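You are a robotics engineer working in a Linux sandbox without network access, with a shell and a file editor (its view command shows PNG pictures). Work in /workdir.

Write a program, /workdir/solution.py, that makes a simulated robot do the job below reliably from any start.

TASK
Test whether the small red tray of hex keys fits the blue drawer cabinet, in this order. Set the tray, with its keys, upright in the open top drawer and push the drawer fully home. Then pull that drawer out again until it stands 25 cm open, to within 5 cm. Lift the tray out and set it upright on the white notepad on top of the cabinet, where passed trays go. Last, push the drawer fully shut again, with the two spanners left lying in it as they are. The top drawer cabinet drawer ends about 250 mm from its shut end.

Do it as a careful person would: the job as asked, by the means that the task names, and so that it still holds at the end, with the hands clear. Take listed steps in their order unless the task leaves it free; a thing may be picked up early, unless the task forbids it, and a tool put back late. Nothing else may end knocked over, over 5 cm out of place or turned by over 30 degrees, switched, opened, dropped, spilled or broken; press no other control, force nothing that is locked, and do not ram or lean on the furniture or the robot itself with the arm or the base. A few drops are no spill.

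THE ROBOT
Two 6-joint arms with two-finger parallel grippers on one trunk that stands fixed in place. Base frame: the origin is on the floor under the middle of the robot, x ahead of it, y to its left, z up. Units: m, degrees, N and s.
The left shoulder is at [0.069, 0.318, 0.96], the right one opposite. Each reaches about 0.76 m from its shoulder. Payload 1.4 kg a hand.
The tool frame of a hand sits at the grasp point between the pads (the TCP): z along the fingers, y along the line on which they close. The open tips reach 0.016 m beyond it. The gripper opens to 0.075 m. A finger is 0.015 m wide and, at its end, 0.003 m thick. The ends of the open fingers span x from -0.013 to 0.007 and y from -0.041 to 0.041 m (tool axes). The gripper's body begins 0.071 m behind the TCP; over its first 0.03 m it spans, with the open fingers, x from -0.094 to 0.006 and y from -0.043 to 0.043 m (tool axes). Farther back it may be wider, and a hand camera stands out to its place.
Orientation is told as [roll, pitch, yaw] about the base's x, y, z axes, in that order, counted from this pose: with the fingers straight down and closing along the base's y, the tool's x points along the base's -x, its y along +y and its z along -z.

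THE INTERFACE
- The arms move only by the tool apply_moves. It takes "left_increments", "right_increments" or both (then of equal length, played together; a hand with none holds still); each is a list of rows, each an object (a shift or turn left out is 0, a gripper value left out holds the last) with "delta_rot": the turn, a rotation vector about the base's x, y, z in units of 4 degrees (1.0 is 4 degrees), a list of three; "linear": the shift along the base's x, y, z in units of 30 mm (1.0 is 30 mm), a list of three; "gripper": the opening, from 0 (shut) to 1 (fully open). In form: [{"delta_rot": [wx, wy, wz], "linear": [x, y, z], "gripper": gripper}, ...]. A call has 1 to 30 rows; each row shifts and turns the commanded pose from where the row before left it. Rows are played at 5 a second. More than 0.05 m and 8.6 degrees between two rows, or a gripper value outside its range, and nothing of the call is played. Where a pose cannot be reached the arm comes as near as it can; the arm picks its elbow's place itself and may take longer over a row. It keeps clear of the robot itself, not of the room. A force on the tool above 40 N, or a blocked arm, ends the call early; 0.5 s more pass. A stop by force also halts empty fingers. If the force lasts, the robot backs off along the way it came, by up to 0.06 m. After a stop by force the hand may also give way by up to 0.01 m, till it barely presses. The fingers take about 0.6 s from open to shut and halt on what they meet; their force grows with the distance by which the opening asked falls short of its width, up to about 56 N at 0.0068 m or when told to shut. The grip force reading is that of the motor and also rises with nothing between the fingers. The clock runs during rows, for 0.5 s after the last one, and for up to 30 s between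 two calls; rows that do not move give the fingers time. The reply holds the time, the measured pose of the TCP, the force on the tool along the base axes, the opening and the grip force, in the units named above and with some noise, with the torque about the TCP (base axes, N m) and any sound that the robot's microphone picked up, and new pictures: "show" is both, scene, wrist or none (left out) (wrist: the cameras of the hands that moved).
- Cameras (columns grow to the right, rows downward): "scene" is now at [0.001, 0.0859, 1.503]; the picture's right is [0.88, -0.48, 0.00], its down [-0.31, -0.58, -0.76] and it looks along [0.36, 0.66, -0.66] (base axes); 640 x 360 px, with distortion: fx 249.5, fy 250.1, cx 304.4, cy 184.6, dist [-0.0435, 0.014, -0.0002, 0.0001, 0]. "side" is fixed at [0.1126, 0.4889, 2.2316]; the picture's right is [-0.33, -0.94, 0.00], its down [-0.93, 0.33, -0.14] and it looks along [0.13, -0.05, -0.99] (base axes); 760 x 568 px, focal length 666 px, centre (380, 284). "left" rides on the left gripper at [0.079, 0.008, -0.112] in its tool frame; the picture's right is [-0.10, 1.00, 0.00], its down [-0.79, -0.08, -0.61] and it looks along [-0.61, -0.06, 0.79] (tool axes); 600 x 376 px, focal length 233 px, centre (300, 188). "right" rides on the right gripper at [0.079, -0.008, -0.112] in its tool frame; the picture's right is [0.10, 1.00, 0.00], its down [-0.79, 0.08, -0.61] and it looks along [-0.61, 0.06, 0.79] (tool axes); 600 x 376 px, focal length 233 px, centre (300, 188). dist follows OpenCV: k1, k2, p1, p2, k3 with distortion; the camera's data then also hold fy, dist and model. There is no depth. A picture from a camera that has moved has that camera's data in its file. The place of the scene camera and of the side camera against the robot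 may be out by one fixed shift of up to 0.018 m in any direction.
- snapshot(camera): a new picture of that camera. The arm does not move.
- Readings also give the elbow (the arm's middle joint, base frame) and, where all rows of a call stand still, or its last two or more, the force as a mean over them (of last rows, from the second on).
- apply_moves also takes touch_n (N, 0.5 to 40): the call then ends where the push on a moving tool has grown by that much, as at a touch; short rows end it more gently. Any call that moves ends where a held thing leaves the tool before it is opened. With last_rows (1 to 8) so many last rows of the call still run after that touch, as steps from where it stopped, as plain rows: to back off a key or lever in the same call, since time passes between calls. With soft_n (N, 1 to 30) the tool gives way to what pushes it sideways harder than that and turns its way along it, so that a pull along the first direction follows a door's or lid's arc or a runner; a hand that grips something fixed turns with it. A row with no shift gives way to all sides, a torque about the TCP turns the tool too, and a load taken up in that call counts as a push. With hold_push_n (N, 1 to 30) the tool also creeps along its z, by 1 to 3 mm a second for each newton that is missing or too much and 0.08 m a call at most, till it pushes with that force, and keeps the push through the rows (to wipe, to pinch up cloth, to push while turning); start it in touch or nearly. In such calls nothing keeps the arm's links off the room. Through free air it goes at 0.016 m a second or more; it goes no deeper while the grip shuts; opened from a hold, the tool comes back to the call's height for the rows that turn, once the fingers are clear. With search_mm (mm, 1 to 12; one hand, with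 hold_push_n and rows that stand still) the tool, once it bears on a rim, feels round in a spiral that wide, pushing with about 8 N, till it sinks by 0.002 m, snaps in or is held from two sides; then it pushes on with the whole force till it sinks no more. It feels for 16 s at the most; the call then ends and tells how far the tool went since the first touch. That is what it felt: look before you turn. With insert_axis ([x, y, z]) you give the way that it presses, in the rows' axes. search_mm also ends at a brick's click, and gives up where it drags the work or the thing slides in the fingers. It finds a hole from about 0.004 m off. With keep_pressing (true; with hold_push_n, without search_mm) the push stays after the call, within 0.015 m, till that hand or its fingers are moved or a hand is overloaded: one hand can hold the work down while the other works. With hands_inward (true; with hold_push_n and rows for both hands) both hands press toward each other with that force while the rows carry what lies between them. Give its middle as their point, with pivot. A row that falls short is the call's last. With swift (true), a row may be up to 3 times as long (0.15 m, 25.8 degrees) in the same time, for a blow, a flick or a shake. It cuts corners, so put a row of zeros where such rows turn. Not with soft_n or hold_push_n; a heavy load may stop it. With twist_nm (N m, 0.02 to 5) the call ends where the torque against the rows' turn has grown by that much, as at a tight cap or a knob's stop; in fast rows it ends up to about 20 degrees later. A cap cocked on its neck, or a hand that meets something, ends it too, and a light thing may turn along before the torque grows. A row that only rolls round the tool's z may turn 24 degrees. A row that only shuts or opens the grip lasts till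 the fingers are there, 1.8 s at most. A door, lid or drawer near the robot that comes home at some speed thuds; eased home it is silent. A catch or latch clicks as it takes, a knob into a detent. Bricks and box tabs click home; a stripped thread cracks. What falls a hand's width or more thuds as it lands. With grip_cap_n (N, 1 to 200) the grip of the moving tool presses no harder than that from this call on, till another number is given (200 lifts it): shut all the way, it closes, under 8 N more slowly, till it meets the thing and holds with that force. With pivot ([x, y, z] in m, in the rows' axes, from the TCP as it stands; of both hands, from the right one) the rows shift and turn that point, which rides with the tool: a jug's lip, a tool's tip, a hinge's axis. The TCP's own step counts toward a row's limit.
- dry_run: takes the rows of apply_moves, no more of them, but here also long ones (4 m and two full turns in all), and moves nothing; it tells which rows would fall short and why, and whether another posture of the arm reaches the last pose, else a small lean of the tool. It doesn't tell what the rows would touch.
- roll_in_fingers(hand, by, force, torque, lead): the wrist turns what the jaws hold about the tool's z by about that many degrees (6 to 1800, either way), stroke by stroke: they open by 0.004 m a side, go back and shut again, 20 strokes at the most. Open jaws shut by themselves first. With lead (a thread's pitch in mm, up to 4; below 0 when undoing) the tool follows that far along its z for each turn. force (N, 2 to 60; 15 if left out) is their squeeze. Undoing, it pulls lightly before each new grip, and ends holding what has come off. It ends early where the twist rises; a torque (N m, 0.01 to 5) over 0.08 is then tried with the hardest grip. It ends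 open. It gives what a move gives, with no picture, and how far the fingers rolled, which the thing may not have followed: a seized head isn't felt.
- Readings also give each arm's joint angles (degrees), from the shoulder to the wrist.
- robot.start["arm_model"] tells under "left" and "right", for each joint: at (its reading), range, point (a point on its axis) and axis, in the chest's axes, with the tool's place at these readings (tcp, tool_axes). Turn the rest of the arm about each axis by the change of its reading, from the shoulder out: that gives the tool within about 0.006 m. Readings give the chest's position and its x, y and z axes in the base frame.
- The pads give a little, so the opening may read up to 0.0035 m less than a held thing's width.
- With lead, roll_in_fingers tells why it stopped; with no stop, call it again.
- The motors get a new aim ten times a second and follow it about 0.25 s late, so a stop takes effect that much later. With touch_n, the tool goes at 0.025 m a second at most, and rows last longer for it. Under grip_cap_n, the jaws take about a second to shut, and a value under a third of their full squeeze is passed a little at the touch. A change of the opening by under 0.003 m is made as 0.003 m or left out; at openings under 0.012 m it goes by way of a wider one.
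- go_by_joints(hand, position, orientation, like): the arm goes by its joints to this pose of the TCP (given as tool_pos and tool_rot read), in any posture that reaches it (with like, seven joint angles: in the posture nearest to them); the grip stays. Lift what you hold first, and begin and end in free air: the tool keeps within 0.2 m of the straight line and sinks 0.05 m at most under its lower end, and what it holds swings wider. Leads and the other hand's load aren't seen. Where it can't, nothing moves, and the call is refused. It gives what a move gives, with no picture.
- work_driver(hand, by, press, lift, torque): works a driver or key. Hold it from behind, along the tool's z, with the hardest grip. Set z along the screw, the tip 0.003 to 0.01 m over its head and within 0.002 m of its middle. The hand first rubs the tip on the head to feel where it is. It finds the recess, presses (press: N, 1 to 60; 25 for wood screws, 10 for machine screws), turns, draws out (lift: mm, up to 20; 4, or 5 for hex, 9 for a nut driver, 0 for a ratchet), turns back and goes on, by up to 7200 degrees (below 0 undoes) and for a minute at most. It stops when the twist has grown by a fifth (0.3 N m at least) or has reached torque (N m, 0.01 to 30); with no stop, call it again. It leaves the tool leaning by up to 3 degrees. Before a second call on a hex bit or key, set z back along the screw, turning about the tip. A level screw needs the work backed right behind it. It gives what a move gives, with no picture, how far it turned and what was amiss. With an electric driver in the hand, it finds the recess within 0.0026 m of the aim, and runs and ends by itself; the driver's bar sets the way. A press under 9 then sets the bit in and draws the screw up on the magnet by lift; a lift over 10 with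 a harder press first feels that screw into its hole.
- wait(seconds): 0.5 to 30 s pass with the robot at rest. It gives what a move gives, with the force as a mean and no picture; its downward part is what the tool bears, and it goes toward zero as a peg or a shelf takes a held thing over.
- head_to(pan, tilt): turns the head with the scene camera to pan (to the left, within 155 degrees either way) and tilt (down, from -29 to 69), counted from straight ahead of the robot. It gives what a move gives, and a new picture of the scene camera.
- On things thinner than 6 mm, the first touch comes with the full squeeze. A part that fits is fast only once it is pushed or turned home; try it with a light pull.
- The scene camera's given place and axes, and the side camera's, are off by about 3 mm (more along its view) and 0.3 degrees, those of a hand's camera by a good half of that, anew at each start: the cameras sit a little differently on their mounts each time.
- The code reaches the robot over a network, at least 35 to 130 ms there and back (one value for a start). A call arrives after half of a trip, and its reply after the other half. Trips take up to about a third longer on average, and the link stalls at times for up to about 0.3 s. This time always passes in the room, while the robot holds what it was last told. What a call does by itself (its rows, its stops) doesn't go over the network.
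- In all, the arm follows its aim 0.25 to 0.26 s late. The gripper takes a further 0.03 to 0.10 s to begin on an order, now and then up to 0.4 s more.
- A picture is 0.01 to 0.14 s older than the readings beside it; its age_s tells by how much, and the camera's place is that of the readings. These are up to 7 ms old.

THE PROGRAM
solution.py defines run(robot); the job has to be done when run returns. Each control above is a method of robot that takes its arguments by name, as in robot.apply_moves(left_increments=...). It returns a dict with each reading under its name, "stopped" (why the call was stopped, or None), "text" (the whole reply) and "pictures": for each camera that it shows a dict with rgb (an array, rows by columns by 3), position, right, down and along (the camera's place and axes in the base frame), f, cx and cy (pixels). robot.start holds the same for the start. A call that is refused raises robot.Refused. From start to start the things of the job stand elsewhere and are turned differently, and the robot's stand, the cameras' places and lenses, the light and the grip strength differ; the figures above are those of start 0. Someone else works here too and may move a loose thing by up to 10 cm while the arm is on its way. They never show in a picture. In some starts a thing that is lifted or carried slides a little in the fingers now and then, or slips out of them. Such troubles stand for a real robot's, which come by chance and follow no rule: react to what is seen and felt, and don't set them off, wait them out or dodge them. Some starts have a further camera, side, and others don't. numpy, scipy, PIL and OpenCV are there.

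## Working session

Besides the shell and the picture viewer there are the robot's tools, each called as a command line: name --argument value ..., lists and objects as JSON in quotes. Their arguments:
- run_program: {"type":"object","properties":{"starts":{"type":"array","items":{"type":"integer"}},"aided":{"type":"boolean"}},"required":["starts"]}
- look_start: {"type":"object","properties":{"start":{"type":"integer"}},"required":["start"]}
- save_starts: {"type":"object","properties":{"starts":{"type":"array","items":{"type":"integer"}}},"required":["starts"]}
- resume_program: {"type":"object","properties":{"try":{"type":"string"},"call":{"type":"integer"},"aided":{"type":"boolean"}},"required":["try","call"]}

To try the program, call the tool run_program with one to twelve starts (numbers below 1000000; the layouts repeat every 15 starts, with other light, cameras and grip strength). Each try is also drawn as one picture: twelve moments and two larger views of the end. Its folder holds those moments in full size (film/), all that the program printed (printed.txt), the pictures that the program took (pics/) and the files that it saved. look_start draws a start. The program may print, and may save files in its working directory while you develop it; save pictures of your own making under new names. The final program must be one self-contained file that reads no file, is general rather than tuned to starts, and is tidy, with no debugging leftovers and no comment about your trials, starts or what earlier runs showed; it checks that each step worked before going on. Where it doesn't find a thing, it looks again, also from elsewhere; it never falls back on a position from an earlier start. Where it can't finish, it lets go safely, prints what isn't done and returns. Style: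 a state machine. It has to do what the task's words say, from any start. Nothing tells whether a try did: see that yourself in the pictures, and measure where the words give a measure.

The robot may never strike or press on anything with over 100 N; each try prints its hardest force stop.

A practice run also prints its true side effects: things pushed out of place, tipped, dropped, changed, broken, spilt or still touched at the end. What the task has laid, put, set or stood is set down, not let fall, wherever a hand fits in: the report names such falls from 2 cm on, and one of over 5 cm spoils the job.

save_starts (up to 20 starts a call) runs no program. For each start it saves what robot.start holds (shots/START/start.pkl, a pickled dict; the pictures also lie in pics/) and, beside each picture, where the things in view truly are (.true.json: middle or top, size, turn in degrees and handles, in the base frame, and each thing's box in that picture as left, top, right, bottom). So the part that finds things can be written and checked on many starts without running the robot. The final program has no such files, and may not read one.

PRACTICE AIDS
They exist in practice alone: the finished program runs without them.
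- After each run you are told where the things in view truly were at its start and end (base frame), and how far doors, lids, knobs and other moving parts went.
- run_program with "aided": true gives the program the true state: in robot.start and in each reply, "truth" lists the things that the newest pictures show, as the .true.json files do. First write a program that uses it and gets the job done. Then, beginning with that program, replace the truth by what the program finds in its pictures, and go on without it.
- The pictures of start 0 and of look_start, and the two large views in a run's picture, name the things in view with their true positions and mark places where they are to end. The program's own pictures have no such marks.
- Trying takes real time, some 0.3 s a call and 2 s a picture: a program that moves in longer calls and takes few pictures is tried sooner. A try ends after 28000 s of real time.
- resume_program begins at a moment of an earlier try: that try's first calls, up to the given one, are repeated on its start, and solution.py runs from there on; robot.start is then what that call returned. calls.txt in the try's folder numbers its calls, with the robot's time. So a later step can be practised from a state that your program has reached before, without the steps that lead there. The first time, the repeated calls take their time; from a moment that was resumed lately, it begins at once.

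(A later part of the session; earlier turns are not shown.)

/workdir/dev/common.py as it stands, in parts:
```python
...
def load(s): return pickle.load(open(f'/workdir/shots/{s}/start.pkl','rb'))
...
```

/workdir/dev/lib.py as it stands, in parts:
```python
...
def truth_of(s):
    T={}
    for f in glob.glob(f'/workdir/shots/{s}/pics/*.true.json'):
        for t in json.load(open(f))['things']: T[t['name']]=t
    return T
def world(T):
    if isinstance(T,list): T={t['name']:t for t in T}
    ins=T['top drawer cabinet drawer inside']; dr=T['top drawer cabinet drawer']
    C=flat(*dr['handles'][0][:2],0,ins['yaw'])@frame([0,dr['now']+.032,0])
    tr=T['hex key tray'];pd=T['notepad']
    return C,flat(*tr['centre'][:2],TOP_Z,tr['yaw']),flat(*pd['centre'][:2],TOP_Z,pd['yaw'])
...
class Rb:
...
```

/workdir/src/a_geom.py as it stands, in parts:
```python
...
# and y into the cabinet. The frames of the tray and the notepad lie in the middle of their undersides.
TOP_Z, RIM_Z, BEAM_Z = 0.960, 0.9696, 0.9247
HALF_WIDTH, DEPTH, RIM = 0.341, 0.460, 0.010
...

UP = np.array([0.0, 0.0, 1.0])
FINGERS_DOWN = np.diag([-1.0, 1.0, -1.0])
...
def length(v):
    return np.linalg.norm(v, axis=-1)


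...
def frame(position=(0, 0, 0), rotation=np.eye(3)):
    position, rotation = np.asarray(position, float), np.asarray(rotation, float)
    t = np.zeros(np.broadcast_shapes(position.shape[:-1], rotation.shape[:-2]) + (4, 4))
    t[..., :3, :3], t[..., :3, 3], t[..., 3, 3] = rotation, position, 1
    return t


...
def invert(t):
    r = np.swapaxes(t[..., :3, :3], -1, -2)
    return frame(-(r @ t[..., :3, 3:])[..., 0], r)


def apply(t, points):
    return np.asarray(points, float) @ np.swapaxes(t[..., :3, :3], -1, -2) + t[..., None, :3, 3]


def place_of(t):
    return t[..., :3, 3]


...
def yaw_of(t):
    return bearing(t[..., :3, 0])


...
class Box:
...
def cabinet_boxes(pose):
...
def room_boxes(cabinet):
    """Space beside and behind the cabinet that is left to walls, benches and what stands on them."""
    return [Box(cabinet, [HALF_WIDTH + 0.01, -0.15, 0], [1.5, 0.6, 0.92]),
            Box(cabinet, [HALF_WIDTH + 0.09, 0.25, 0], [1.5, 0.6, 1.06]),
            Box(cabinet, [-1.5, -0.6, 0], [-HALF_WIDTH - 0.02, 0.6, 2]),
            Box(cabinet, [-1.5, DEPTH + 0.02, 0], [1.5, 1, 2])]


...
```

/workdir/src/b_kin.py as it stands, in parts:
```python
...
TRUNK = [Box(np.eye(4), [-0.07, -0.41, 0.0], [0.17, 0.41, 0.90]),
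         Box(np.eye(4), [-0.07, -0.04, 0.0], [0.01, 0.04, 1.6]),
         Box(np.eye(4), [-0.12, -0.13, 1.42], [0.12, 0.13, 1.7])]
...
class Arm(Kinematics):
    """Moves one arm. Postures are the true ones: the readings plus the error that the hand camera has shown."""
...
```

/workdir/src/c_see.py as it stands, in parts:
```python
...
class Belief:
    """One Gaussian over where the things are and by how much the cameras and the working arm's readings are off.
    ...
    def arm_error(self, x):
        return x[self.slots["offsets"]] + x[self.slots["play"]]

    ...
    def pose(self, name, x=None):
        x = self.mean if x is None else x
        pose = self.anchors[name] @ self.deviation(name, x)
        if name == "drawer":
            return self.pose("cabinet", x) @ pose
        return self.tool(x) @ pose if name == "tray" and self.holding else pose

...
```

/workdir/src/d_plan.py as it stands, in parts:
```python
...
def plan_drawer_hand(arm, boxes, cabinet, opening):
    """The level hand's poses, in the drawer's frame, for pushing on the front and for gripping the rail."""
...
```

```bash
cd /workdir && cat dev/debug.py dev/lib.py dev/t_plan.py dev/ovs.py dev/t_scene.py
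```

```text
# ---- development wrapper ----
import pickle, traceback, time
_LOG = open('log.txt', 'w')
_D = {'n': 0, 'truth': {}, 'job': None, 'clock': 0, 'pic': None}
def _log(*a):
    print(f"[{_D['clock']:6.1f}]", *a, file=_LOG, flush=True)
def _r(v, k=1, d=1): return np.round(np.asarray(v, float) * k, d).tolist()
class _Proxy:
    def __init__(s, r): s._r = r; s.start = r.start; s.Refused = r.Refused; s._note(r.start); s.calls = 0
    def _note(s, rep):
        _D['clock'] = rep.get('clock', _D['clock'])
        for t in rep.get('truth') or []: _D['truth'][t['name']] = dict(t, at=_D['clock'])
        if rep.get('pictures'): _D['pic'] = list(rep['pictures'].values())[0]
    def __getattr__(s, n):
        f = getattr(s._r, n)
        def g(**k):
            rep = f(**k); s.calls += 1; s._note(rep)
            ex = [l for l in rep['text'].split('\n') if l and not l.startswith(('left_', 'right_', 'chest', 'head', 'clock', 'right joints', 'left joints', 'stops so', 'picture', 'scene', 'left:', 'right:'))]
            if ex and n == 'apply_moves': _log('   TEXT', ex)
            return rep
        return g
def _cab():
    T = _D['truth']; ins = T.get('top drawer cabinet drawer inside'); dr = T.get('top drawer cabinet drawer')
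    if 'C' not in _D and ins and dr: _D['C'] = flat(*dr['handles'][0][:2], 0, ins['yaw']) @ frame([0, dr['now'] + .0368, 0])
    return _D.get('C')
def _state():
    b = _D['job'].belief; out = []
    if 'cabinet' not in b.anchors: return ''
    c = invert(b.pose('cabinet')); C = _cab()
    for n, tn in (('tray', 'hex key tray'), ('pad', 'notepad')):
        if n in b.anchors:
            p = c @ b.pose(n); s = f"{n} {_r(place_of(p), 1000)} y{yaw_of(p):.0f} t{tilt_of(p):.1f}"
            t = _D['truth'].get(tn)
            if t and C is not None:
                q = invert(C) @ flat(*t['centre'], t['yaw']); mid = apply(p, [[0, 0, .009 if n == 'tray' else .004]])[0]
                s += f" err{_r(mid - place_of(q), 1000, 0)} {wrap(yaw_of(p) - yaw_of(q), 180):.0f} T{t['tilt']}"
            out.append(s)
    t = _D['truth'].get('top drawer cabinet drawer')
    if 'drawer' in b.anchors: out.append(f"open {_D['job'].opening * 1000:.1f}" + (f" ({t['now'] * 1000:.1f})" if t else ''))
    return ' | '.join(out)
_fit = Belief.fit
def _dfit(s, view, camera, needed, spread):
    job = _D['job']; wrist = view.size[0] == 600
    snap = dict(pic=_D['pic'], mean=s.mean.copy(), cov=s.cov.copy(), anchors=dict(s.anchors), holding=s.holding, needed=needed, spread=spread, hidden=view.hidden, truth=dict(_D['truth']),
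                side=job.arm and job.arm.side, read=job.arm and job.arm.read_pose, mount=job.mount, wrist=wrist, start={k: v for k, v in job.robot.start.items() if k != 'pictures'})
    sh = _fit(s, view, camera, needed, spread)
    _D['n'] += 1; n = _D['n']
    pickle.dump(snap, open(f'fit{n:03d}.pkl', 'wb'))
    _log(f"  fit{n:03d}", 'W' if wrist else 'S', list(needed), {k[:3]: round(float(v), 2) for k, v in sorted(sh.items())}, _state(), ('dq %s' % _r(s.arm_error(s.mean))) if wrist else '')
    if wrist or needed[0] == 'tray' or sh.get(needed[0], 0) < .7:
        im = (255 * (_D['pic']['rgb'][..., ::-1] / 255.) ** .7).astype(np.uint8).copy()
        try:
            pose = view.pose; view.pose = camera(s.mean)
            P, parts, col, N = outline(view, s.boxes())
            for p, c in zip(view.project(P), col): cv2.circle(im, tuple(np.round(p).astype(int).tolist()), 0, {'red': (0, 255, 0), 'white': (255, 0, 255), 'blue': (0, 255, 255)}[c], 1)
            view.pose = pose
        except Exception as e: _log('draw', e)
        if wrist: im = im[::-1, ::-1].copy()
        cv2.putText(im, f"{n} t={_D['clock']:.0f}", (3, 14), 0, .5, (0, 255, 0)); cv2.imwrite(f'ov{n:03d}.png', im)
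    return sh
Belief.fit = _dfit
_play = Arm.play
def _dplay(s, aims, **o):
    r = _play(s, aims, **o); j = _D['job']
    c = invert(j.belief.pose('cabinet')) if 'cabinet' in j.belief.anchors else np.eye(4)
    _log(f"    #{s.robot.calls} {s.side[0]} n{len(aims)} tip", _r(apply(c @ s.pose, [FINGER_CORNER])[0], 1000), 'lag', _r(c[:3, :3] @ (place_of(aims[-1]) - place_of(s.read_pose)), 1000), 'F', _r(c[:3, :3] @ s.reply[s.side + '_contact_force']), 'gap', s.gap, 'q', _r(s.q, 1, 0), o or '', r or '')
    return r
Arm.play = _dplay
def _wrap(name):
    f = getattr(Job, name)
    def g(s, *a, **k):
        _log('>>', name, _state() if name in ('stow', 'push', 'pull', 'pass_tray', 'nudge', 'let_go') else '')
        try: return f(s, *a, **k)
        except Trouble as e: _log('!! TROUBLE', name, e); raise
    setattr(Job, name, g)
for _n in ('fold', 'look', 'stow', 'push', 'pull', 'pass_tray', 'nudge', 'turn_tray', 'take', 'carry', 'set_down', 'let_go'): _wrap(_n)
def run(robot):
    job = _D['job'] = Job(_Proxy(robot))
    try: job.run()
    except Exception: _log(traceback.format_exc()); print(traceback.format_exc()[-900:])
    _log('END', _state()); print({k.name: v for k, v in job.tries.items()}, 'cpu %.0f' % time.process_time())
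import sys,pickle,glob,json,time,os
exec(''.join(open(f).read() for f in sorted(glob.glob('/workdir/src/*.py'))))
np.set_printoptions(precision=1,suppress=True,linewidth=220)
def truth_of(s):
    T={}
    for f in glob.glob(f'/workdir/shots/{s}/pics/*.true.json'):
        for t in json.load(open(f))['things']: T[t['name']]=t
    return T
def world(T):
    if isinstance(T,list): T={t['name']:t for t in T}
    ins=T['top drawer cabinet drawer inside']; dr=T['top drawer cabinet drawer']
    C=flat(*dr['handles'][0][:2],0,ins['yaw'])@frame([0,dr['now']+.032,0])
    tr=T['hex key tray'];pd=T['notepad']
    return C,flat(*tr['centre'][:2],TOP_Z,tr['yaw']),flat(*pd['centre'][:2],TOP_Z,pd['yaw'])
def draw(view,rgb,boxes,gamma=.7,s=1):
    im=(255*(rgb[...,::-1]/255.)**gamma).astype(np.uint8).copy()
    im[(cv2.morphologyEx(view.hidden,cv2.MORPH_GRADIENT,np.ones((2,2),np.uint8))>0)]=(255,128,0)
    im=cv2.resize(im,None,fx=s,fy=s,interpolation=cv2.INTER_CUBIC)
    P,parts,col,N=outline(view,boxes)
    for p,c in zip(view.project(P),col):
        cv2.circle(im,tuple(np.round((p+.5)*s-.5).astype(int)),0,{'red':(0,255,0),'white':(255,0,255),'blue':(0,255,255)}[c],1)
    return im
def montage(ims,cols,out):
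    h=max(i.shape[0] for i in ims);w=max(i.shape[1] for i in ims);M=np.zeros(((len(ims)+cols-1)//cols*h,cols*w,3),np.uint8)
    for k,i in enumerate(ims): M[k//cols*h:k//cols*h+i.shape[0],k%cols*w:k%cols*w+i.shape[1]]=i
    cv2.imwrite(out,M)
class Rb:
    def __init__(s,start): s.start=start
def diff(A,B,per=360):
    D=invert(B)@A; return np.r_[place_of(D)*1000,wrap(yaw_of(D),per)]
exec(open('/workdir/dev/lib.py').read())
np.set_printoptions(precision=3,suppress=True,linewidth=220)
def gd(g):
    z=g[:3,2];p=apply(g,[FINGER_CORNER])[0];return f'(at {p[0]:.3f} hd {bearing(z):.0f} lean {np.degrees(np.arccos(-z[2])):.0f})'
for s in [0,1,2,3,4,5,6,7,8,9,10,11,12,14]:
    st=pickle.load(open(f'shots/{s}/start.pkl','rb'));C,tray,pad=world(truth_of(s));t0=time.time()
    a=min((Arm(Rb(st),k) for k in('left','right')),key=lambda a:length(a.base-place_of(tray)))
    D=C@frame([0,-.25,0]);fixed=cabinet_boxes(C)+room_boxes(C)+TRUNK+pad_boxes(pad);boxes=fixed+drawer_boxes(D)
    loc=lambda T:np.r_[place_of(invert(C)@T)[:2],round(yaw_of(invert(C)@T))]
    sp=[Box(C,[-.175,-.2,0],[.04,-.115,1]),Box(C,[-.08,-.04,0],[.07,.06,1])]
    clutter=lambda P:(distance_to(sp,P)<0)*.5
    out=f'{s:2d} {a.side} padD {length((place_of(pad)-a.base)[:2]):.3f} '
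    p=plan_stowing(a,boxes,tray,D,.25,clutter)
    if p is None:
        p=plan_turning(a,boxes,tray,C,pad)
        if p is None: print(out,'NO TURN');continue
        out+=f'TURN {gd(p[0])} {loc(tray)}->{loc(p[1])} ';tray=p[1]
        p=plan_stowing(a,boxes,tray,D,.25,clutter)
    if p is None: print(out,'NO STOW');continue
    out+=f'stow {gd(p[0])} {loc(p[1])} '
    p=plan_passing(a,boxes,p[1],pad,width_grips()[0])
    if p is None: print(out,'NO PASS');continue
    short=length((place_of(p[1])-place_of(pad))[:2]);out+=f'pass {gd(p[0])} short {short:.3f} '
    hd=bearing((p[1]@p[0])[:3,2]);e=turn(2,hd)[:,0]
    R=plan_nudge(a,boxes,np.array([place_of(p[1])-e*.07+[0,0,.003],place_of(pad)-e*.06+[0,0,.019]]),hd)
    out+='nudge '+('NONE' if R is None else gd(frame(rotation=R)))
    try:
        push,grip=plan_drawer_hand(a,fixed,C,.25);out+=f' rail {gd(push)} q {a.inverse(D@push).round()} {a.inverse(C@push).round()}'
    except Trouble as e: out+=' NO RAIL'
    print(out,'%.1fs'%(time.time()-t0))
import sys,glob,cv2,numpy as np
run=glob.glob(f'/workdir/runs/{sys.argv[1]}*')[0];s=float(sys.argv[2]);cols=int(sys.argv[3])
fs=[f'{run}/ov{int(n):03d}.png' for n in sys.argv[4:]] or sorted(glob.glob(run+'/ov*.png'))
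ims=[cv2.resize(cv2.imread(f),None,fx=s,fy=s,interpolation=cv2.INTER_CUBIC if s>1 else cv2.INTER_AREA) for f in fs]
h=max(i.shape[0] for i in ims);w=max(i.shape[1] for i in ims);M=np.zeros(((len(ims)+cols-1)//cols*h,cols*w,3),np.uint8)
for k,i in enumerate(ims): M[k//cols*h:k//cols*h+i.shape[0],k%cols*w:k%cols*w+i.shape[1]]=i
cv2.imwrite('/workdir/dev/z.png',M)
exec(open('/workdir/dev/lib.py').read())
ims=[]
for s in sorted(int(x) for x in os.listdir('shots')):
    st=pickle.load(open(f'shots/{s}/start.pkl','rb'));C,tray,pad=world(truth_of(s));t0=time.time()
    v=View(st['pictures']['scene']);given=v.pose
    for side in('left','right'):
        a=Arm(Rb(st),side);tool,joints,motor=a.chain(a.q)
        for p,q in zip(joints,joints[1:]+[motor]): v.hide(np.array([p,q]),0.045*v.focal[0]/length(q-place_of(v.pose)))
        v.hide(np.vstack([motor,apply(tool,np.vstack([PALM_POINTS,HAND_BALLS[:,:3],finger_points(.075,1),finger_points(.075,-1)]))]),10)
    b=Belief();c=search_cabinet(v)
    if c is None: print(s,'no cabinet');continue
    b.put('cabinet',c,[.03,.03,0,0,0,3]);cam=lambda x:b.head_camera(given,x)
    o=search_opening(v,c);b.put('drawer',frame([0,-o,0]),[0,.02,0,0,0,0])
    sh=b.fit(v,cam,['cabinet'],3);c=b.pose('cabinet')
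    p=search_pad(v,c)
    if p is not None: b.put('pad',p,[.01,.01,0,0,0,5])
    t=search_tray(v,c,b.boxes())
    if t is not None: b.put('tray',t,[.01,.01,0,0,0,5])
    sh=b.fit(v,cam,['cabinet'],2);c=b.pose('cabinet')
    rel=lambda n,T,per:diff(invert(c)@b.pose(n),invert(C)@T,per)[[0,1,3]] if n in b.anchors else None
    print(s,'cab',diff(c,C)[[0,1,3]],'open %.3f %.4f'%(o,-(invert(c)@b.pose('drawer'))[1,3]),'pad',rel('pad',pad,360),'tray',rel('tray',tray,180),{k:round(float(x),2) for k,x in sorted(sh.items())},'hz %.1f'%(1000*b.mean[b.slots['head']][2]),'%.1fs'%(time.time()-t0))
    ims.append(draw(v,st['pictures']['scene']['rgb'],b.boxes()))
montage(ims[:12],3,'dev/z.png')
```

```bash
cd /workdir && python - <<'E'
import re
p='src/a_geom.py';s=open(p).read()
old=s[s.index("TOP_Z, RIM_Z"):s.index("UP = np.array")]
new='''TOP_Z, RIM_Z, BEAM_Z = 0.960, 0.9696, 0.931
HALF_WIDTH, DEPTH, RIM = 0.3408, 0.4565, 0.008
FRONT_HALF, FRONT_THICK, FRONT_Z = 0.3145, 0.0127, (0.824, 0.9305)
RAIL_HALF, RAIL_OUT, RAIL_Z = 0.292, 0.036, (0.9037, 0.9278)
INSIDE_HALF, FLOOR_Z, SIDE_Z = 0.300, 0.837, 0.908
TRAVEL, TEST_OPENING = 0.375, 0.25
TRAY, TRAY_WALL = np.array([0.120, 0.064, 0.018]), 0.004
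PAD, BINDING = np.array([0.105, 0.148, 0.008]), 0.0216

'''
s=s.replace(old,new);open(p,'w').write(s)
p='dev/debug.py';s=open(p).read();s=s.replace('.0368','.032');open(p,'w').write(s)
E
ls runs; ls runs/006* | head -50; cut -c1-230 runs/006*/log.txt | tail -40; python dev/t_plan.py
```

```text
003_start1
004_start1
005_start0
005_start1
005_start3
006_start1
calls.txt
film
film.png
fit001.pkl
fit002.pkl
fit003.pkl
fit004.pkl
fit005.pkl
fit006.pkl
fit007.pkl
fit008.pkl
fit009.pkl
fit010.pkl
fit011.pkl
fit012.pkl
fit013.pkl
fit014.pkl
fit015.pkl
fit016.pkl
fit017.pkl
fit018.pkl
fit019.pkl
fit020.pkl
fit021.pkl
fit022.pkl
fit023.pkl
fit024.pkl
fit025.pkl
fit026.pkl
fit027.pkl
fit028.pkl
fit029.pkl
fit030.pkl
fit031.pkl
fit032.pkl
fit033.pkl
fit034.pkl
fit035.pkl
fit036.pkl
fit037.pkl
fit038.pkl
fit039.pkl
log.txt
ov004.png
ov005.png
ov006.png
ov007.png
ov010.png
ov011.png
ov012.png
[ 153.1]   fit025 S ['drawer'] {'cab': 0.98, 'dra': 0.99} open 252.6 (250.0) 
[ 153.1]   fit026 S ['pad'] {'cab': 0.98, 'dra': 0.99, 'pad': 1.0} pad [36.6, 189.1, 960.0] y-35 t0.0 err[-2.0, -1.0, 0.0] 0 T0 | open 252.6 (250.0) 
[ 153.1]   fit027 S ['tray'] {'cab': 0.98, 'dra': 0.99, 'pad': 1.0, 'tra': 1.0} tray [47.3, -89.1, 837.0] y1 t0.0 err[-1.0, -2.0, -0.0] 0 T0 | pad [36.5, 189.1, 960.0] y-35 t0.0 err[-2.0, -1.0, 0.0] 0 T0 | open 252.6 (250.0) 
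[ 153.1] >> push tray [47.3, -89.1, 837.0] y1 t0.0 err[-1.0, -2.0, -0.0] 0 T0 | pad [36.5, 189.1, 960.0] y-35 t0.0 err[-2.0, -1.0, 0.0] 0 T0 | open 252.6 (250.0)
[ 153.1] !! TROUBLE push the drawer's front is out of reach
[ 153.1] >> let_go tray [47.3, -89.1, 837.0] y1 t0.0 err[-1.0, -2.0, -0.0] 0 T0 | pad [36.5, 189.1, 960.0] y-35 t0.0 err[-2.0, -1.0, 0.0] 0 T0 | open 252.6 (250.0)
[ 157.8]     #87 r n7 tip [568.0, -136.4, 1080.3] lag [2.8, -1.7, 1.8] F [2.3, 0.4, -1.9] gap 0.0745 q [-45.0, -46.0, 109.0, 76.0, 4.0, 3.0]  
[ 157.8] >> look 
[ 159.0]     #88 r n3 tip [571.1, -116.5, 1055.8] lag [2.3, 0.6, -1.2] F [-3.5, -0.1, 2.9] gap 0.0745 q [-49.0, -45.0, 116.0, 69.0, 1.0, 1.0]  
[ 159.0]   fit028 S ['drawer'] {'cab': 0.98, 'dra': 0.99} open 252.5 (250.0) 
[ 159.0]   fit029 S ['pad'] {'cab': 0.98, 'dra': 0.99, 'pad': 1.0} pad [36.8, 189.3, 960.0] y-35 t0.0 err[-1.0, -1.0, 0.0] 0 T0 | open 252.5 (250.0) 
[ 159.0]   fit030 S ['tray'] {'cab': 0.98, 'dra': 0.99, 'pad': 1.0, 'tra': 1.0} tray [47.3, -89.1, 837.0] y1 t0.0 err[-1.0, -2.0, -0.0] 0 T0 | pad [36.7, 189.3, 960.0] y-35 t0.0 err[-1.0, -0.0, 0.0] 0 T0 | open 252.5 (250.0) 
[ 159.0] >> push tray [47.3, -89.1, 837.0] y1 t0.0 err[-1.0, -2.0, -0.0] 0 T0 | pad [36.7, 189.3, 960.0] y-35 t0.0 err[-1.0, -0.0, 0.0] 0 T0 | open 252.5 (250.0)
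[ 159.0] !! TROUBLE push the drawer's front is out of reach
[ 159.0] >> let_go tray [47.3, -89.1, 837.0] y1 t0.0 err[-1.0, -2.0, -0.0] 0 T0 | pad [36.7, 189.3, 960.0] y-35 t0.0 err[-1.0, -0.0, 0.0] 0 T0 | open 252.5 (250.0)
[ 163.7]     #90 r n7 tip [567.1, -136.3, 1079.1] lag [2.8, -1.1, 2.2] F [1.3, 0.4, -1.8] gap 0.0745 q [-46.0, -47.0, 110.0, 76.0, 3.0, 2.0]  
[ 163.7] >> look 
[ 165.0]     #91 r n3 tip [570.1, -116.0, 1055.6] lag [1.9, 0.6, -1.5] F [-2.3, -0.8, 0.5] gap 0.0745 q [-49.0, -45.0, 116.0, 70.0, 0.0, 0.0]  
[ 165.0]   fit031 S ['drawer'] {'cab': 0.98, 'dra': 0.99} open 252.5 (250.0) 
[ 165.0]   fit032 S ['pad'] {'cab': 0.98, 'dra': 0.99, 'pad': 1.0} pad [36.7, 189.1, 960.0] y-35 t0.0 err[-1.0, -1.0, 0.0] 0 T0 | open 252.5 (250.0) 
[ 165.0]   fit033 S ['tray'] {'cab': 0.98, 'dra': 0.99, 'pad': 1.0, 'tra': 1.0} tray [47.4, -89.1, 837.0] y1 t0.0 err[-1.0, -2.0, -0.0] 0 T0 | pad [36.7, 189.1, 960.0] y-35 t0.0 err[-2.0, -1.0, 0.0] 0 T0 | open 252.5 (250.0) 
[ 165.0] >> push tray [47.4, -89.1, 837.0] y1 t0.0 err[-1.0, -2.0, -0.0] 0 T0 | pad [36.7, 189.1, 960.0] y-35 t0.0 err[-2.0, -1.0, 0.0] 0 T0 | open 252.5 (250.0)
[ 165.0] !! TROUBLE push the drawer's front is out of reach
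[ 165.0] >> let_go tray [47.4, -89.1, 837.0] y1 t0.0 err[-1.0, -2.0, -0.0] 0 T0 | pad [36.7, 189.1, 960.0] y-35 t0.0 err[-2.0, -1.0, 0.0] 0 T0 | open 252.5 (250.0)
[ 169.6]     #93 r n7 tip [567.2, -134.8, 1079.1] lag [2.0, -2.0, 2.1] F [1.1, -0.3, -2.8] gap 0.0745 q [-46.0, -46.0, 110.0, 76.0, 2.0, 2.0]  
[ 169.6] >> look 
[ 170.9]     #94 r n3 tip [570.0, -116.0, 1055.7] lag [1.9, 0.5, -1.1] F [-2.3, -1.0, 1.1] gap 0.0745 q [-49.0, -45.0, 116.0, 70.0, -0.0, -0.0]  
[ 170.9]   fit034 S ['drawer'] {'cab': 0.98, 'dra': 0.99} open 252.4 (250.0) 
[ 170.9]   fit035 S ['pad'] {'cab': 0.98, 'dra': 0.99, 'pad': 1.0} pad [36.7, 189.3, 960.0] y-35 t0.0 err[-1.0, -1.0, 0.0] 0 T0 | open 252.4 (250.0) 
[ 170.9]   fit036 S ['tray'] {'cab': 0.98, 'dra': 0.99, 'pad': 1.0, 'tra': 1.0} tray [47.4, -89.1, 837.0] y1 t0.0 err[-1.0, -2.0, -0.0] 0 T0 | pad [36.7, 189.3, 960.0] y-35 t0.0 err[-1.0, -0.0, 0.0] 0 T0 | open 252.4 (250.0) 
[ 170.9] >> push tray [47.4, -89.1, 837.0] y1 t0.0 err[-1.0, -2.0, -0.0] 0 T0 | pad [36.7, 189.3, 960.0] y-35 t0.0 err[-1.0, -0.0, 0.0] 0 T0 | open 252.4 (250.0)
[ 170.9] !! TROUBLE push the drawer's front is out of reach
[ 170.9] >> let_go tray [47.4, -89.1, 837.0] y1 t0.0 err[-1.0, -2.0, -0.0] 0 T0 | pad [36.7, 189.3, 960.0] y-35 t0.0 err[-1.0, -0.0, 0.0] 0 T0 | open 252.4 (250.0)
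[ 175.5]     #96 r n7 tip [564.1, -134.0, 1078.5] lag [1.9, -2.5, 2.7] F [2.8, 0.7, -3.0] gap 0.0745 q [-47.0, -47.0, 110.0, 75.0, -0.0, -0.0]  
[ 175.5] >> look 
[ 176.8]     #97 r n3 tip [573.7, -115.8, 1054.7] lag [3.5, 0.3, -0.6] F [-1.3, -1.0, 1.1] gap 0.0745 q [-48.0, -45.0, 116.0, 69.0, 2.0, 0.0]  
[ 176.8]   fit037 S ['drawer'] {'cab': 0.98, 'dra': 1.0} open 252.5 (250.0) 
[ 176.8]   fit038 S ['pad'] {'cab': 0.98, 'dra': 0.99, 'pad': 1.0} pad [36.6, 189.1, 960.0] y-35 t0.0 err[-2.0, -1.0, 0.0] 0 T0 | open 252.5 (250.0) 
[ 176.8]   fit039 S ['tray'] {'cab': 0.98, 'dra': 0.99, 'pad': 1.0, 'tra': 1.0} tray [47.4, -89.1, 837.0] y1 t0.0 err[-1.0, -2.0, -0.0] 0 T0 | pad [36.5, 189.2, 960.0] y-35 t0.0 err[-2.0, -1.0, -0.0] 0 T0 | open 252.5 (250.0) 
[ 176.8] END tray [47.4, -89.1, 837.0] y1 t0.0 err[-1.0, -2.0, -0.0] 0 T0 | pad [36.5, 189.2, 960.0] y-35 t0.0 err[-2.0, -1.0, -0.0] 0 T0 | open 252.5 (250.0)
 0 left padD 0.642 TURN (at -0.058 hd 90 lean 43) [0.221 0.055 0.   ]->[ 0.221  0.083 45.   ] stow (at 0.000 hd 0 lean 50) [  0.1  -0.1 150. ] pass (at 0.000 hd 0 lean 50) short 0.000 nudge (at -0.001 hd 63 lean 45) rail (at -0.231 hd 105 lean 90) q [129.  64.  98. -72.  69. -90.] [102.  77.  64. -52.  42. -90.] 14.7s
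 1 right padD 0.715 stow (at 0.000 hd 180 lean 50) [  0.1  -0.1 -30. ] pass (at 0.040 hd 180 lean 43) short 0.068 nudge (at 0.012 hd 3 lean 52) rail (at -0.023 hd 125 lean 90) q [ 60.  77.  66. -52.  70. -90.] [ 33.  76.  69. -54.  43. -90.] 4.4s
 2 right padD 0.639 stow (at 0.000 hd 180 lean 43) [  0.12  -0.1  -30.  ] pass (at 0.022 hd 180 lean 43) short 0.012 nudge (at 0.010 hd 10 lean 45) rail (at -0.083 hd 125 lean 90) q [ 60.  79.  61. -50.  70. -90.] [ 33.  78.  64. -52.  43. -90.] 6.6s
 3 right padD 0.760 stow (at 0.000 hd 180 lean 43) [  0.12  -0.1  -30.  ]  NO PASS
 4 right padD 0.713 TURN (at 0.058 hd 90 lean 43) [0.255 0.219 0.   ]->[  0.241   0.177 -15.   ] stow (at 0.000 hd 180 lean 50) [  0.1  -0.1 -30. ] pass (at 0.000 hd 180 lean 50) short 0.072 nudge (at 0.011 hd -3 lean 45) rail (at -0.023 hd 125 lean 90) q [ 60.  77.  66. -52.  70. -90.] [ 33.  75.  69. -54.  43. -90.] 8.8s
 5 right padD 0.724 stow (at 0.000 hd 180 lean 43) [  0.12  -0.1  -30.  ] pass (at 0.022 hd 180 lean 43) short 0.096 nudge (at 0.011 hd 12 lean 52) rail (at -0.023 hd 125 lean 90) q [ 60.  77.  66. -52.  70. -90.] [ 33.  75.  69. -54.  43. -90.] 4.3s
 6 right padD 0.760 stow (at 0.000 hd 180 lean 50) [  0.1  -0.1 -30. ] pass (at 0.040 hd 180 lean 43) short 0.116 nudge (at 0.015 hd 16 lean 58) rail (at -0.022 hd 120 lean 90) q [ 56.  69.  84. -63.  71. -90.] [ 28.  71.  79. -60.  43. -90.] 5.0s
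 7 right padD 0.723 TURN (at 0.058 hd 90 lean 50) [0.255 0.109 0.   ]->[  0.241   0.095 -15.   ] stow (at 0.040 hd 180 lean 50) [  0.16  -0.13 -15.  ] pass (at 0.040 hd 180 lean 50) short 0.044 nudge (at 0.012 hd 3 lean 52) rail (at 0.008 hd 115 lean 90) q [ 50.  74.  72. -56.  70. -90.] [ 24.  82.  55. -46.  44. -90.] 6.4s
 8 right padD 0.665 stow (at 0.000 hd 180 lean 35) [  0.12  -0.1  -30.  ] pass (at 0.022 hd 180 lean 43) short 0.036 nudge (at 0.011 hd 1 lean 45) rail (at -0.023 hd 125 lean 90) q [ 60.  77.  66. -52.  70. -90.] [ 33.  75.  69. -54.  43. -90.] 4.9s
 9 right padD 0.763 TURN (at 0.058 hd 90 lean 43) [0.255 0.163 0.   ]->[  0.235   0.143 -15.   ] stow (at 0.040 hd 180 lean 50) [  0.16  -0.13 -15.  ] pass (at 0.040 hd 180 lean 50) short 0.084 nudge (at 0.014 hd -47 lean 58) rail (at 0.008 hd 120 lean 90) q [ 11.  68.  88. -66.  71. -90.] [-18.  70.  82. -62.  42. -90.] 10.0s
10 right padD 0.651 stow (at 0.000 hd 180 lean 43) [  0.12  -0.1  -30.  ] pass (at 0.022 hd 180 lean 43) short 0.024 nudge (at 0.012 hd -2 lean 45) rail (at -0.023 hd 125 lean 90) q [ 60.  77.  66. -53.  70. -90.] [ 33.  76.  69. -54.  43. -90.] 5.0s
11 right padD 0.700 TURN (at 0.058 hd 90 lean 43) [0.255 0.175 0.   ]->[0.255 0.147 0.   ] stow (at 0.040 hd 180 lean 50) [  0.16  -0.13 -15.  ] pass (at 0.040 hd 180 lean 50) short 0.020 nudge (at 0.008 hd -19 lean 45) rail (at -0.023 hd 125 lean 90) q [ 60.  77.  65. -52.  70. -90.] [ 33.  75.  69. -54.  43. -90.] 8.8s
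12 right padD 0.721 TURN (at 0.058 hd 90 lean 50) [0.255 0.134 0.   ]->[  0.24    0.148 -15.   ] stow (at 0.000 hd 180 lean 50) [  0.1  -0.1 -30. ] pass (at 0.000 hd 180 lean 50) short 0.080 nudge (at 0.011 hd -8 lean 52) rail (at -0.022 hd 120 lean 90) q [ 56.  69.  84. -63.  71. -90.] [ 28.  71.  79. -60.  43. -90.] 10.4s
14 right padD 0.736 stow (at 0.040 hd 180 lean 50) [  0.16  -0.13 -15.  ] pass (at 0.040 hd 180 lean 50) short 0.056 nudge (at 0.011 hd -10 lean 52) rail (at -0.023 hd 125 lean 90) q [ 60.  77.  66. -53.  70. -90.] [ 33.  75.  69. -54.  43. -90.] 4.3s
```

View /workdir/runs/006_start1/film.png

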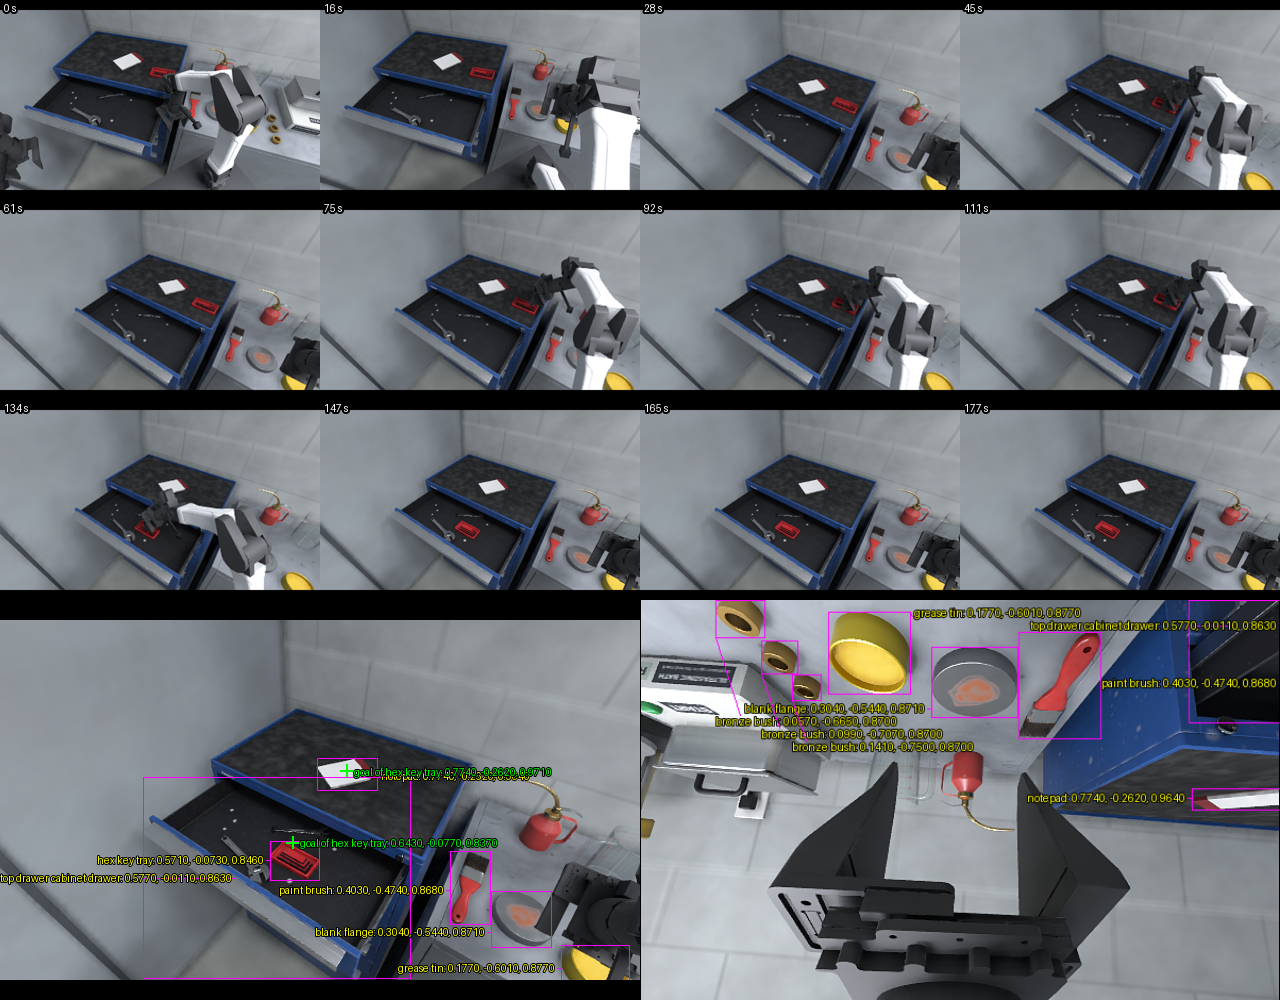

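```bash
cd /workdir && cat > dev/t1.py <<'E'
exec(open('/workdir/dev/lib.py').read())
np.set_printoptions(precision=3,suppress=True,linewidth=220)
for s in [0,1,2,3,4,5,6,7,8,9,10,11,12,14]:
    st=pickle.load(open(f'shots/{s}/start.pkl','rb'));C,tray,pad=world(truth_of(s))
    a=min((Arm(Rb(st),k) for k in('left','right')),key=lambda a:length(a.base-place_of(tray)))
    o=[Arm(Rb(st),k) for k in('left','right') if k!=a.side][0]
    I=invert(C)
    print(s,a.side,'cab',place_of(C)[:2],round(yaw_of(C)),'base',apply(I,[a.base])[0],'other',apply(I,[o.base])[0][:2],'tray',place_of(I@tray)[:2],round(yaw_of(I@tray)),'pad',place_of(I@pad)[:2],round(yaw_of(I@pad)))
E
python dev/t1.py
```

```text
0 left cab [0.239 0.804] -45 base [ 0.23  -0.483  0.96 ] other [ 0.654 -0.908] tray [0.221 0.055] 0 pad [-0.021  0.108] -46
1 right cab [ 0.663 -0.097] -135 base [ 0.57  -0.284  0.96 ] other [ 0.146 -0.708] tray [0.255 0.136] 0 pad [0.038 0.195] -35
2 right cab [ 0.628 -0.133] -135 base [ 0.52  -0.284  0.96 ] other [ 0.095 -0.708] tray [0.255 0.101] 0 pad [0.029 0.126] -124
3 right cab [ 0.663 -0.168] -135 base [ 0.52  -0.334  0.96 ] other [ 0.096 -0.758] tray [0.197 0.055] 0 pad [-0.023  0.199] -51
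4 right cab [ 0.663 -0.097] -135 base [ 0.57  -0.283  0.96 ] other [ 0.146 -0.708] tray [0.255 0.219] 0 pad [0.089 0.243] 98
5 right cab [ 0.663 -0.097] -135 base [ 0.57  -0.283  0.96 ] other [ 0.146 -0.708] tray [0.19  0.055] 0 pad [-0.036  0.113] -32
6 right cab [ 0.663 -0.168] -135 base [ 0.52  -0.334  0.96 ] other [ 0.095 -0.758] tray [0.255 0.105] 0 pad [-0.025  0.197] 75
7 right cab [ 0.734 -0.168] -135 base [ 0.57  -0.384  0.96 ] other [ 0.146 -0.808] tray [0.255 0.109] 0 pad [0.028 0.096] -171
8 right cab [ 0.663 -0.097] -135 base [ 0.57  -0.283  0.96 ] other [ 0.146 -0.708] tray [0.217 0.055] 0 pad [0.09  0.177] 93
9 right cab [ 0.6   -0.638] -180 base [ 0.54  -0.338  0.96 ] other [ 0.54  -0.938] tray [0.255 0.163] 0 pad [-0.024  0.176] -29
10 right cab [ 0.663 -0.097] -135 base [ 0.57  -0.283  0.96 ] other [ 0.146 -0.708] tray [0.255 0.122] 0 pad [0.166 0.228] 92
11 right cab [ 0.663 -0.097] -135 base [ 0.57  -0.283  0.96 ] other [ 0.146 -0.708] tray [0.255 0.175] 0 pad [0.207 0.316] -3
12 right cab [ 0.663 -0.168] -135 base [ 0.52  -0.334  0.96 ] other [ 0.095 -0.758] tray [0.255 0.134] 0 pad [0.087 0.243] 31
14 right cab [ 0.663 -0.097] -135 base [ 0.57  -0.283  0.96 ] other [ 0.146 -0.708] tray [0.255 0.163] 0 pad [0.144 0.317] 87
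```

```bash
cd /workdir && grep -n "" runs/006*/log.txt | sed -n '14,62p' | sed -e 's/| pad.*dq/dq/' -e 's/\.0\b//g' | cut -c1-190
```

```text
14:[  27.9]     #9 r n4 tip [573.1, -123.1, 1055.9] lag [0, 2.2, -0.4] F [1.3, 0.1, 1.6] gap 0.075 q [-50, -45, 115, 70, 0, 1]  
15:[  33.4]     #10 r n24 tip [281.7, 134.7, 1013] lag [-2.7, -2.1, -3.6] F [0.4, 1.3, 1] gap 0.075 q [-23, 38, 50, 68, -45, -58]  
16:[  34.5]     #11 r n2 tip [282.9, 130.1, 1003.1] lag [-3.3, -2.5, 6.8] F [-1, 4.8, 1.7] gap 0.075 q [-23, 38, 52, 67, -45, -58]  
17:[  35.5]     #12 r n2 tip [280.2, 132.3, 1013.3] lag [-2.7, -1.7, 9.8] F [-0.1, -0.7, -1.7] gap 0.075 q [-23, 38, 50, 68, -46, -58]  
18:[  36.5]     #13 r n2 tip [281.9, 134.2, 1014.2] lag [1.3, -1.7, 5.2] F [-2.3, 6.9, 2.3] gap 0.075 q [-23, 37, 51, 67, -45, -58]  
19:[  37.6]     #14 r n2 tip [283, 127.5, 1005.3] lag [-1.9, -0.3, -3.3] F [2, -7.6, -3.2] gap 0.075 q [-23, 38, 52, 68, -45, -58]  
20:[  38.6]     #15 r n2 tip [281.4, 133.1, 1011.2] lag [-0.6, -0.8, 5.6] F [-1.1, 6.1, 2.2] gap 0.075 q [-23, 37, 51, 67, -45, -58]  
21:[  38.6]   fit005 W ['tray'] {'cab': 0.45, 'dra': 0.69, 'pad': 0.86, 'tra': 0.93} tray [253.3, 130.9, 959.9] y-0 t0.1 err[-2, -0, -0] -0 T0 dq [-1, 0.6, -0.1, 1.9, -1.6, -1.4]
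22:[  41.3]     #17 r n7 tip [263.3, 130.7, 985.9] lag [-1.1, -0.8, 2.5] F [-1.1, 3.1, 0.6] gap 0.075 q [-20, 37, 58, 58, -44, -54]  
23:[  41.3]   fit006 W ['tray'] {'cab': 0.54, 'dra': 0.58, 'pad': 0.52, 'tra': 0.98} tray [252.9, 129.6, 959.9] y-0 t0.1 err[-2, -1, -0] -0 T0 dq [-1.1, 0.5, -0.2, 2.2, -1.4, -1.4]
24:[  43.6]     #19 r n5 tip [252.8, 129.9, 960.3] lag [-0.7, -1.1, 5] F [-1.6, 6.5, 1.9] gap 0.075 q [-19, 37, 64, 51, -43, -52]  
25:[  44.6]     #20 r n2 tip [253, 129.4, 961.6] lag [-0.7, -0.9, 6.2] F [-1.5, 6.1, 1] gap 0.075 q [-19, 36, 65, 51, -43, -52]  
26:[  45.6]     #21 r n2 tip [254.7, 129.2, 963.2] lag [-1.1, 0, 11.1] F [-1.4, -0, -2.4] gap 0.075 q [-19, 36, 65, 51, -43, -52]  
27:[  46.7]     #22 r n2 tip [252.3, 130.9, 962.5] lag [-1.1, 0.8, -1.3] F [0.1, 0.7, -0.4] gap 0.075 q [-19, 36, 65, 51, -43, -52]  
28:[  47.8]     #23 r n2 tip [253.3, 131.3, 963.1] lag [-0.5, 0, -1.2] F [-0.1, -0, 0] gap 0.075 q [-19, 36, 65, 51, -43, -52]  
29:[  47.8]   fit007 W ['tray'] {'cab': 0.17, 'dra': 0.99, 'pad': 0.68, 'tra': 0.97} tray [253.4, 135.2, 959.8] y-1 t0.2 err[-2, 4, -0] -1 T0 dq [-1.1, 0.6, -0.1, 1.3, -1.3, -1.8]
30:[  50]     #25 r n4 tip [252.9, 133.8, 963.6] lag [-1, 1.4, -1.5] F [0.9, -0.6, -0.5] gap 0.0631 q [-19, 37, 64, 51, -43, -53]  
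31:[  50] >> carry 
32:[  52.5]    TEXT ['stopped in row 5 (right hand): the held thing left the tool; the commanded pose is now the measured one']
33:[  52.5]     #26 r n5 tip [254.8, 134, 992.3] lag [0.7, 1.3, -2.1] F [-0.4, -0.7, -0.5] gap 0 q [-19, 38, 56, 58, -43, -52]  stopped in row 5 (right hand): the held thing left the tool; t
34:[  52.5] !! TROUBLE carry the right arm was stopped: stopped in row 5 (right hand): the held thing left the tool; the commanded pose is now the measured one
35:[  52.5] !! TROUBLE stow the right arm was stopped: stopped in row 5 (right hand): the held thing left the tool; the commanded pose is now the measured one
36:[  52.5] >> let_go tray [255.9, 133.8, 988.8] y-2 t1.4 err[-1, 6, 29] -2 T0 | pad [36.9, 188.9, 960] y-34 t0 err[-1, -1, 0] 1 T0 | open 252.2 (250)
37:[  53.7]    TEXT ["stopped in row 2 (right hand): the force on the tool changed by as much as was asked; the commanded pose now lies on the row's line, as far along as the tool got"]
38:[  53.7]     #27 r n17 tip [255, 134.4, 988.8] lag [-0, -0.6, -24.1] F [-0.1, 0.6, 0.2] gap 0 q [-19, 38, 56, 58, -43, -52] {'touch_n': 4} stopped in row 2 (right hand): the force on the 
39:[  55.7]     #28 r n7 tip [277.4, 134.5, 1008.2] lag [1.3, -0.8, 6.4] F [-1.3, 2.8, -0.8] gap 0 q [-22, 37, 54, 64, -44, -55]  
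40:[  55.7] >> look 
41:[  61.2]     #29 r n24 tip [576.8, -119.7, 1061.5] lag [1.5, -1.9, -5.6] F [0.1, 0.7, 1.2] gap 0 q [-49, -45, 114, 70, 1, 0]  
42:[  61.2]   fit008 S ['drawer'] {'cab': 0.99, 'dra': 1} open 252 (250) 
43:[  61.2]   fit009 S ['pad'] {'cab': 0.99, 'dra': 0.99, 'pad': 1} pad [36.8, 189.1, 960] y-35 t0 err[-1, -1, 0] 0 T0 | open 252.1 (250) 
44:[  61.2]   fit010 S ['tray'] {'cab': 0.99, 'dra': 0.99, 'pad': 1, 'tra': 1} tray [256.6, 126.9, 960] y-0 t0 err[-0, -1, -0] -0 T0 | pad [36.7, 189.2, 960] y-35 t0 err[-1, -1, 0] 0 T0 | op
45:[  61.2] >> stow tray [256.6, 126.9, 960] y-0 t0 err[-0, -1, -0] -0 T0 | pad [36.7, 189.2, 960] y-35 t0 err[-1, -1, 0] 0 T0 | open 252.1 (250)
46:[  61.2] >> take 
47:[  69.6]     #31 r n4 tip [577.1, -119.9, 1061.4] lag [0.7, -1.3, -5.5] F [0.3, 0.4, 0.5] gap 0.0747 q [-49, -45, 114, 71, 1, 1]  
48:[  75]     #32 r n24 tip [284.4, 128.4, 1014.3] lag [-3.8, 0, -5] F [1.7, -4.5, -2.3] gap 0.0747 q [-23, 34, 57, 63, -44, -56]  
49:[  76.1]     #33 r n2 tip [282.6, 127.3, 1010.8] lag [-3.1, -0.6, -5.2] F [0.6, -4.8, -1.4] gap 0.0747 q [-22, 34, 57, 63, -45, -57]  
50:[  76.1]   fit011 W ['tray'] {'cab': 0.43, 'dra': 0.72, 'pad': 0.88, 'tra': 0.98} tray [255.3, 127.8, 959.9] y-1 t0 err[-1, -0, -0] -1 T0 dq [-1.1, 0.4, 0.1, 2, -1.7, -1.6]
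51:[  78.5]     #35 r n6 tip [266.1, 127.7, 990.9] lag [-2.3, -0, -10.8] F [0.4, 0.3, 2.3] gap 0.0747 q [-20, 34, 61, 57, -44, -54]  
52:[  79.6]     #36 r n2 tip [264.7, 127.2, 984.3] lag [-3.1, 1.8, -5.4] F [2.7, -5.2, -1] gap 0.0747 q [-20, 35, 62, 57, -44, -54]  
53:[  80.6]     #37 r n2 tip [264.6, 127.3, 984.6] lag [-2.5, 0.7, -4] F [2.3, -4.9, -1.7] gap 0.0747 q [-20, 35, 61, 57, -44, -54]  
54:[  81.8]     #38 r n2 tip [264.2, 130.7, 992.9] lag [-2.5, -1.4, 2.8] F [-2.3, 8.8, 2.1] gap 0.0747 q [-20, 35, 60, 57, -44, -54]  
55:[  82.8]     #39 r n2 tip [263.7, 129.1, 989.6] lag [-2.4, -2.7, -0.1] F [-0.9, 3, 1.6] gap 0.0747 q [-20, 35, 61, 57, -44, -54]  
56:[  82.8]   fit012 W ['tray'] {'cab': 0.36, 'dra': 0.6, 'pad': 0.85, 'tra': 0.98} tray [254.5, 127.1, 959.9] y-1 t0.1 err[-2, -1, -0] -1 T0 dq [-1.2, 0.4, 0, 2.2, -1.5, -1.6]
57:[  84.5]     #41 r n2 tip [264.4, 126.3, 984.2] lag [-3, -2.4, 3.9] F [-1.1, 4, 0.4] gap 0.0747 q [-20, 35, 63, 56, -44, -54]  
58:[  85.5]     #42 r n2 tip [264.2, 125.7, 986.3] lag [-2.3, 0.2, -2.4] F [1.6, -4, -3.3] gap 0.0747 q [-20, 35, 62, 56, -44, -53]  
59:[  86.6]     #43 r n2 tip [263.6, 128, 988.3] lag [-2.8, 1.4, -3.5] F [3.1, -4.4, -1.4] gap 0.0747 q [-20, 35, 62, 56, -43, -54]  
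60:[  87.7]     #44 r n2 tip [265.2, 128.5, 986.7] lag [-1.1, -1.1, -7.9] F [0.8, -3.5, -1.2] gap 0.0747 q [-20, 35, 62, 56, -44, -53]  
61:[  88.8]     #45 r n2 tip [263.5, 126.9, 986.8] lag [-2, -0.9, -4.6] F [0.9, -2.2, -0.5] gap 0.0747 q [-20, 35, 62, 56, -44, -53]  
62:[  88.8]   fit013 W ['tray'] {'cab': 0.41, 'dra': 0.54, 'pad': 0.65, 'tra': 0.98} tray [254.8, 126.8, 959.8] y-1 t0.1 err[-2, -1, -0] -1 T0 dq [-1.2, 0.4, -0, 2.3, -1.5, -1.6]
```

```bash
cd /workdir && cat > dev/t1.py <<'E'
exec(open('/workdir/dev/lib.py').read())
np.set_printoptions(precision=3,suppress=True,linewidth=220)
f=pickle.load(open('runs/006_start1/fit027.pkl','rb'))
b=Belief();b.mean,b.cov,b.anchors=f['mean'],f['cov'],f['anchors']
a=Arm(Rb(f['start']),'right');o=Arm(Rb(f['start']),'left');a.error=b.arm_error(b.mean);print(a.error,a.limits)
C=b.pose('cabinet');other=[Box(frame(o.base), [-0.2, -0.16, -0.1], [0.2, 0.16, 0.35])]
for name,boxes in (('all',TRUNK+other+cabinet_boxes(C)+room_boxes(C)),('noother',TRUNK+cabinet_boxes(C)+room_boxes(C))):
    try: print(name,plan_drawer_hand(a,boxes,C,.25)[0])
    except Trouble as e: print(name,e)
E
python dev/t1.py
```

```text
[-1.72   0.1    0.25   2.368 -2.802 -1.472] [[-148.    -88.     19.76  -88.    -88.   -118.  ]
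 [ 173.    118.    175.     88.     88.    118.  ]]
all the drawer's front is out of reach
noother [[ 0.819 -0.    -0.574 -0.019]
 [ 0.574 -0.     0.819 -0.012]
 [-0.    -1.    -0.     0.862]
 [ 0.     0.     0.     1.   ]]
```

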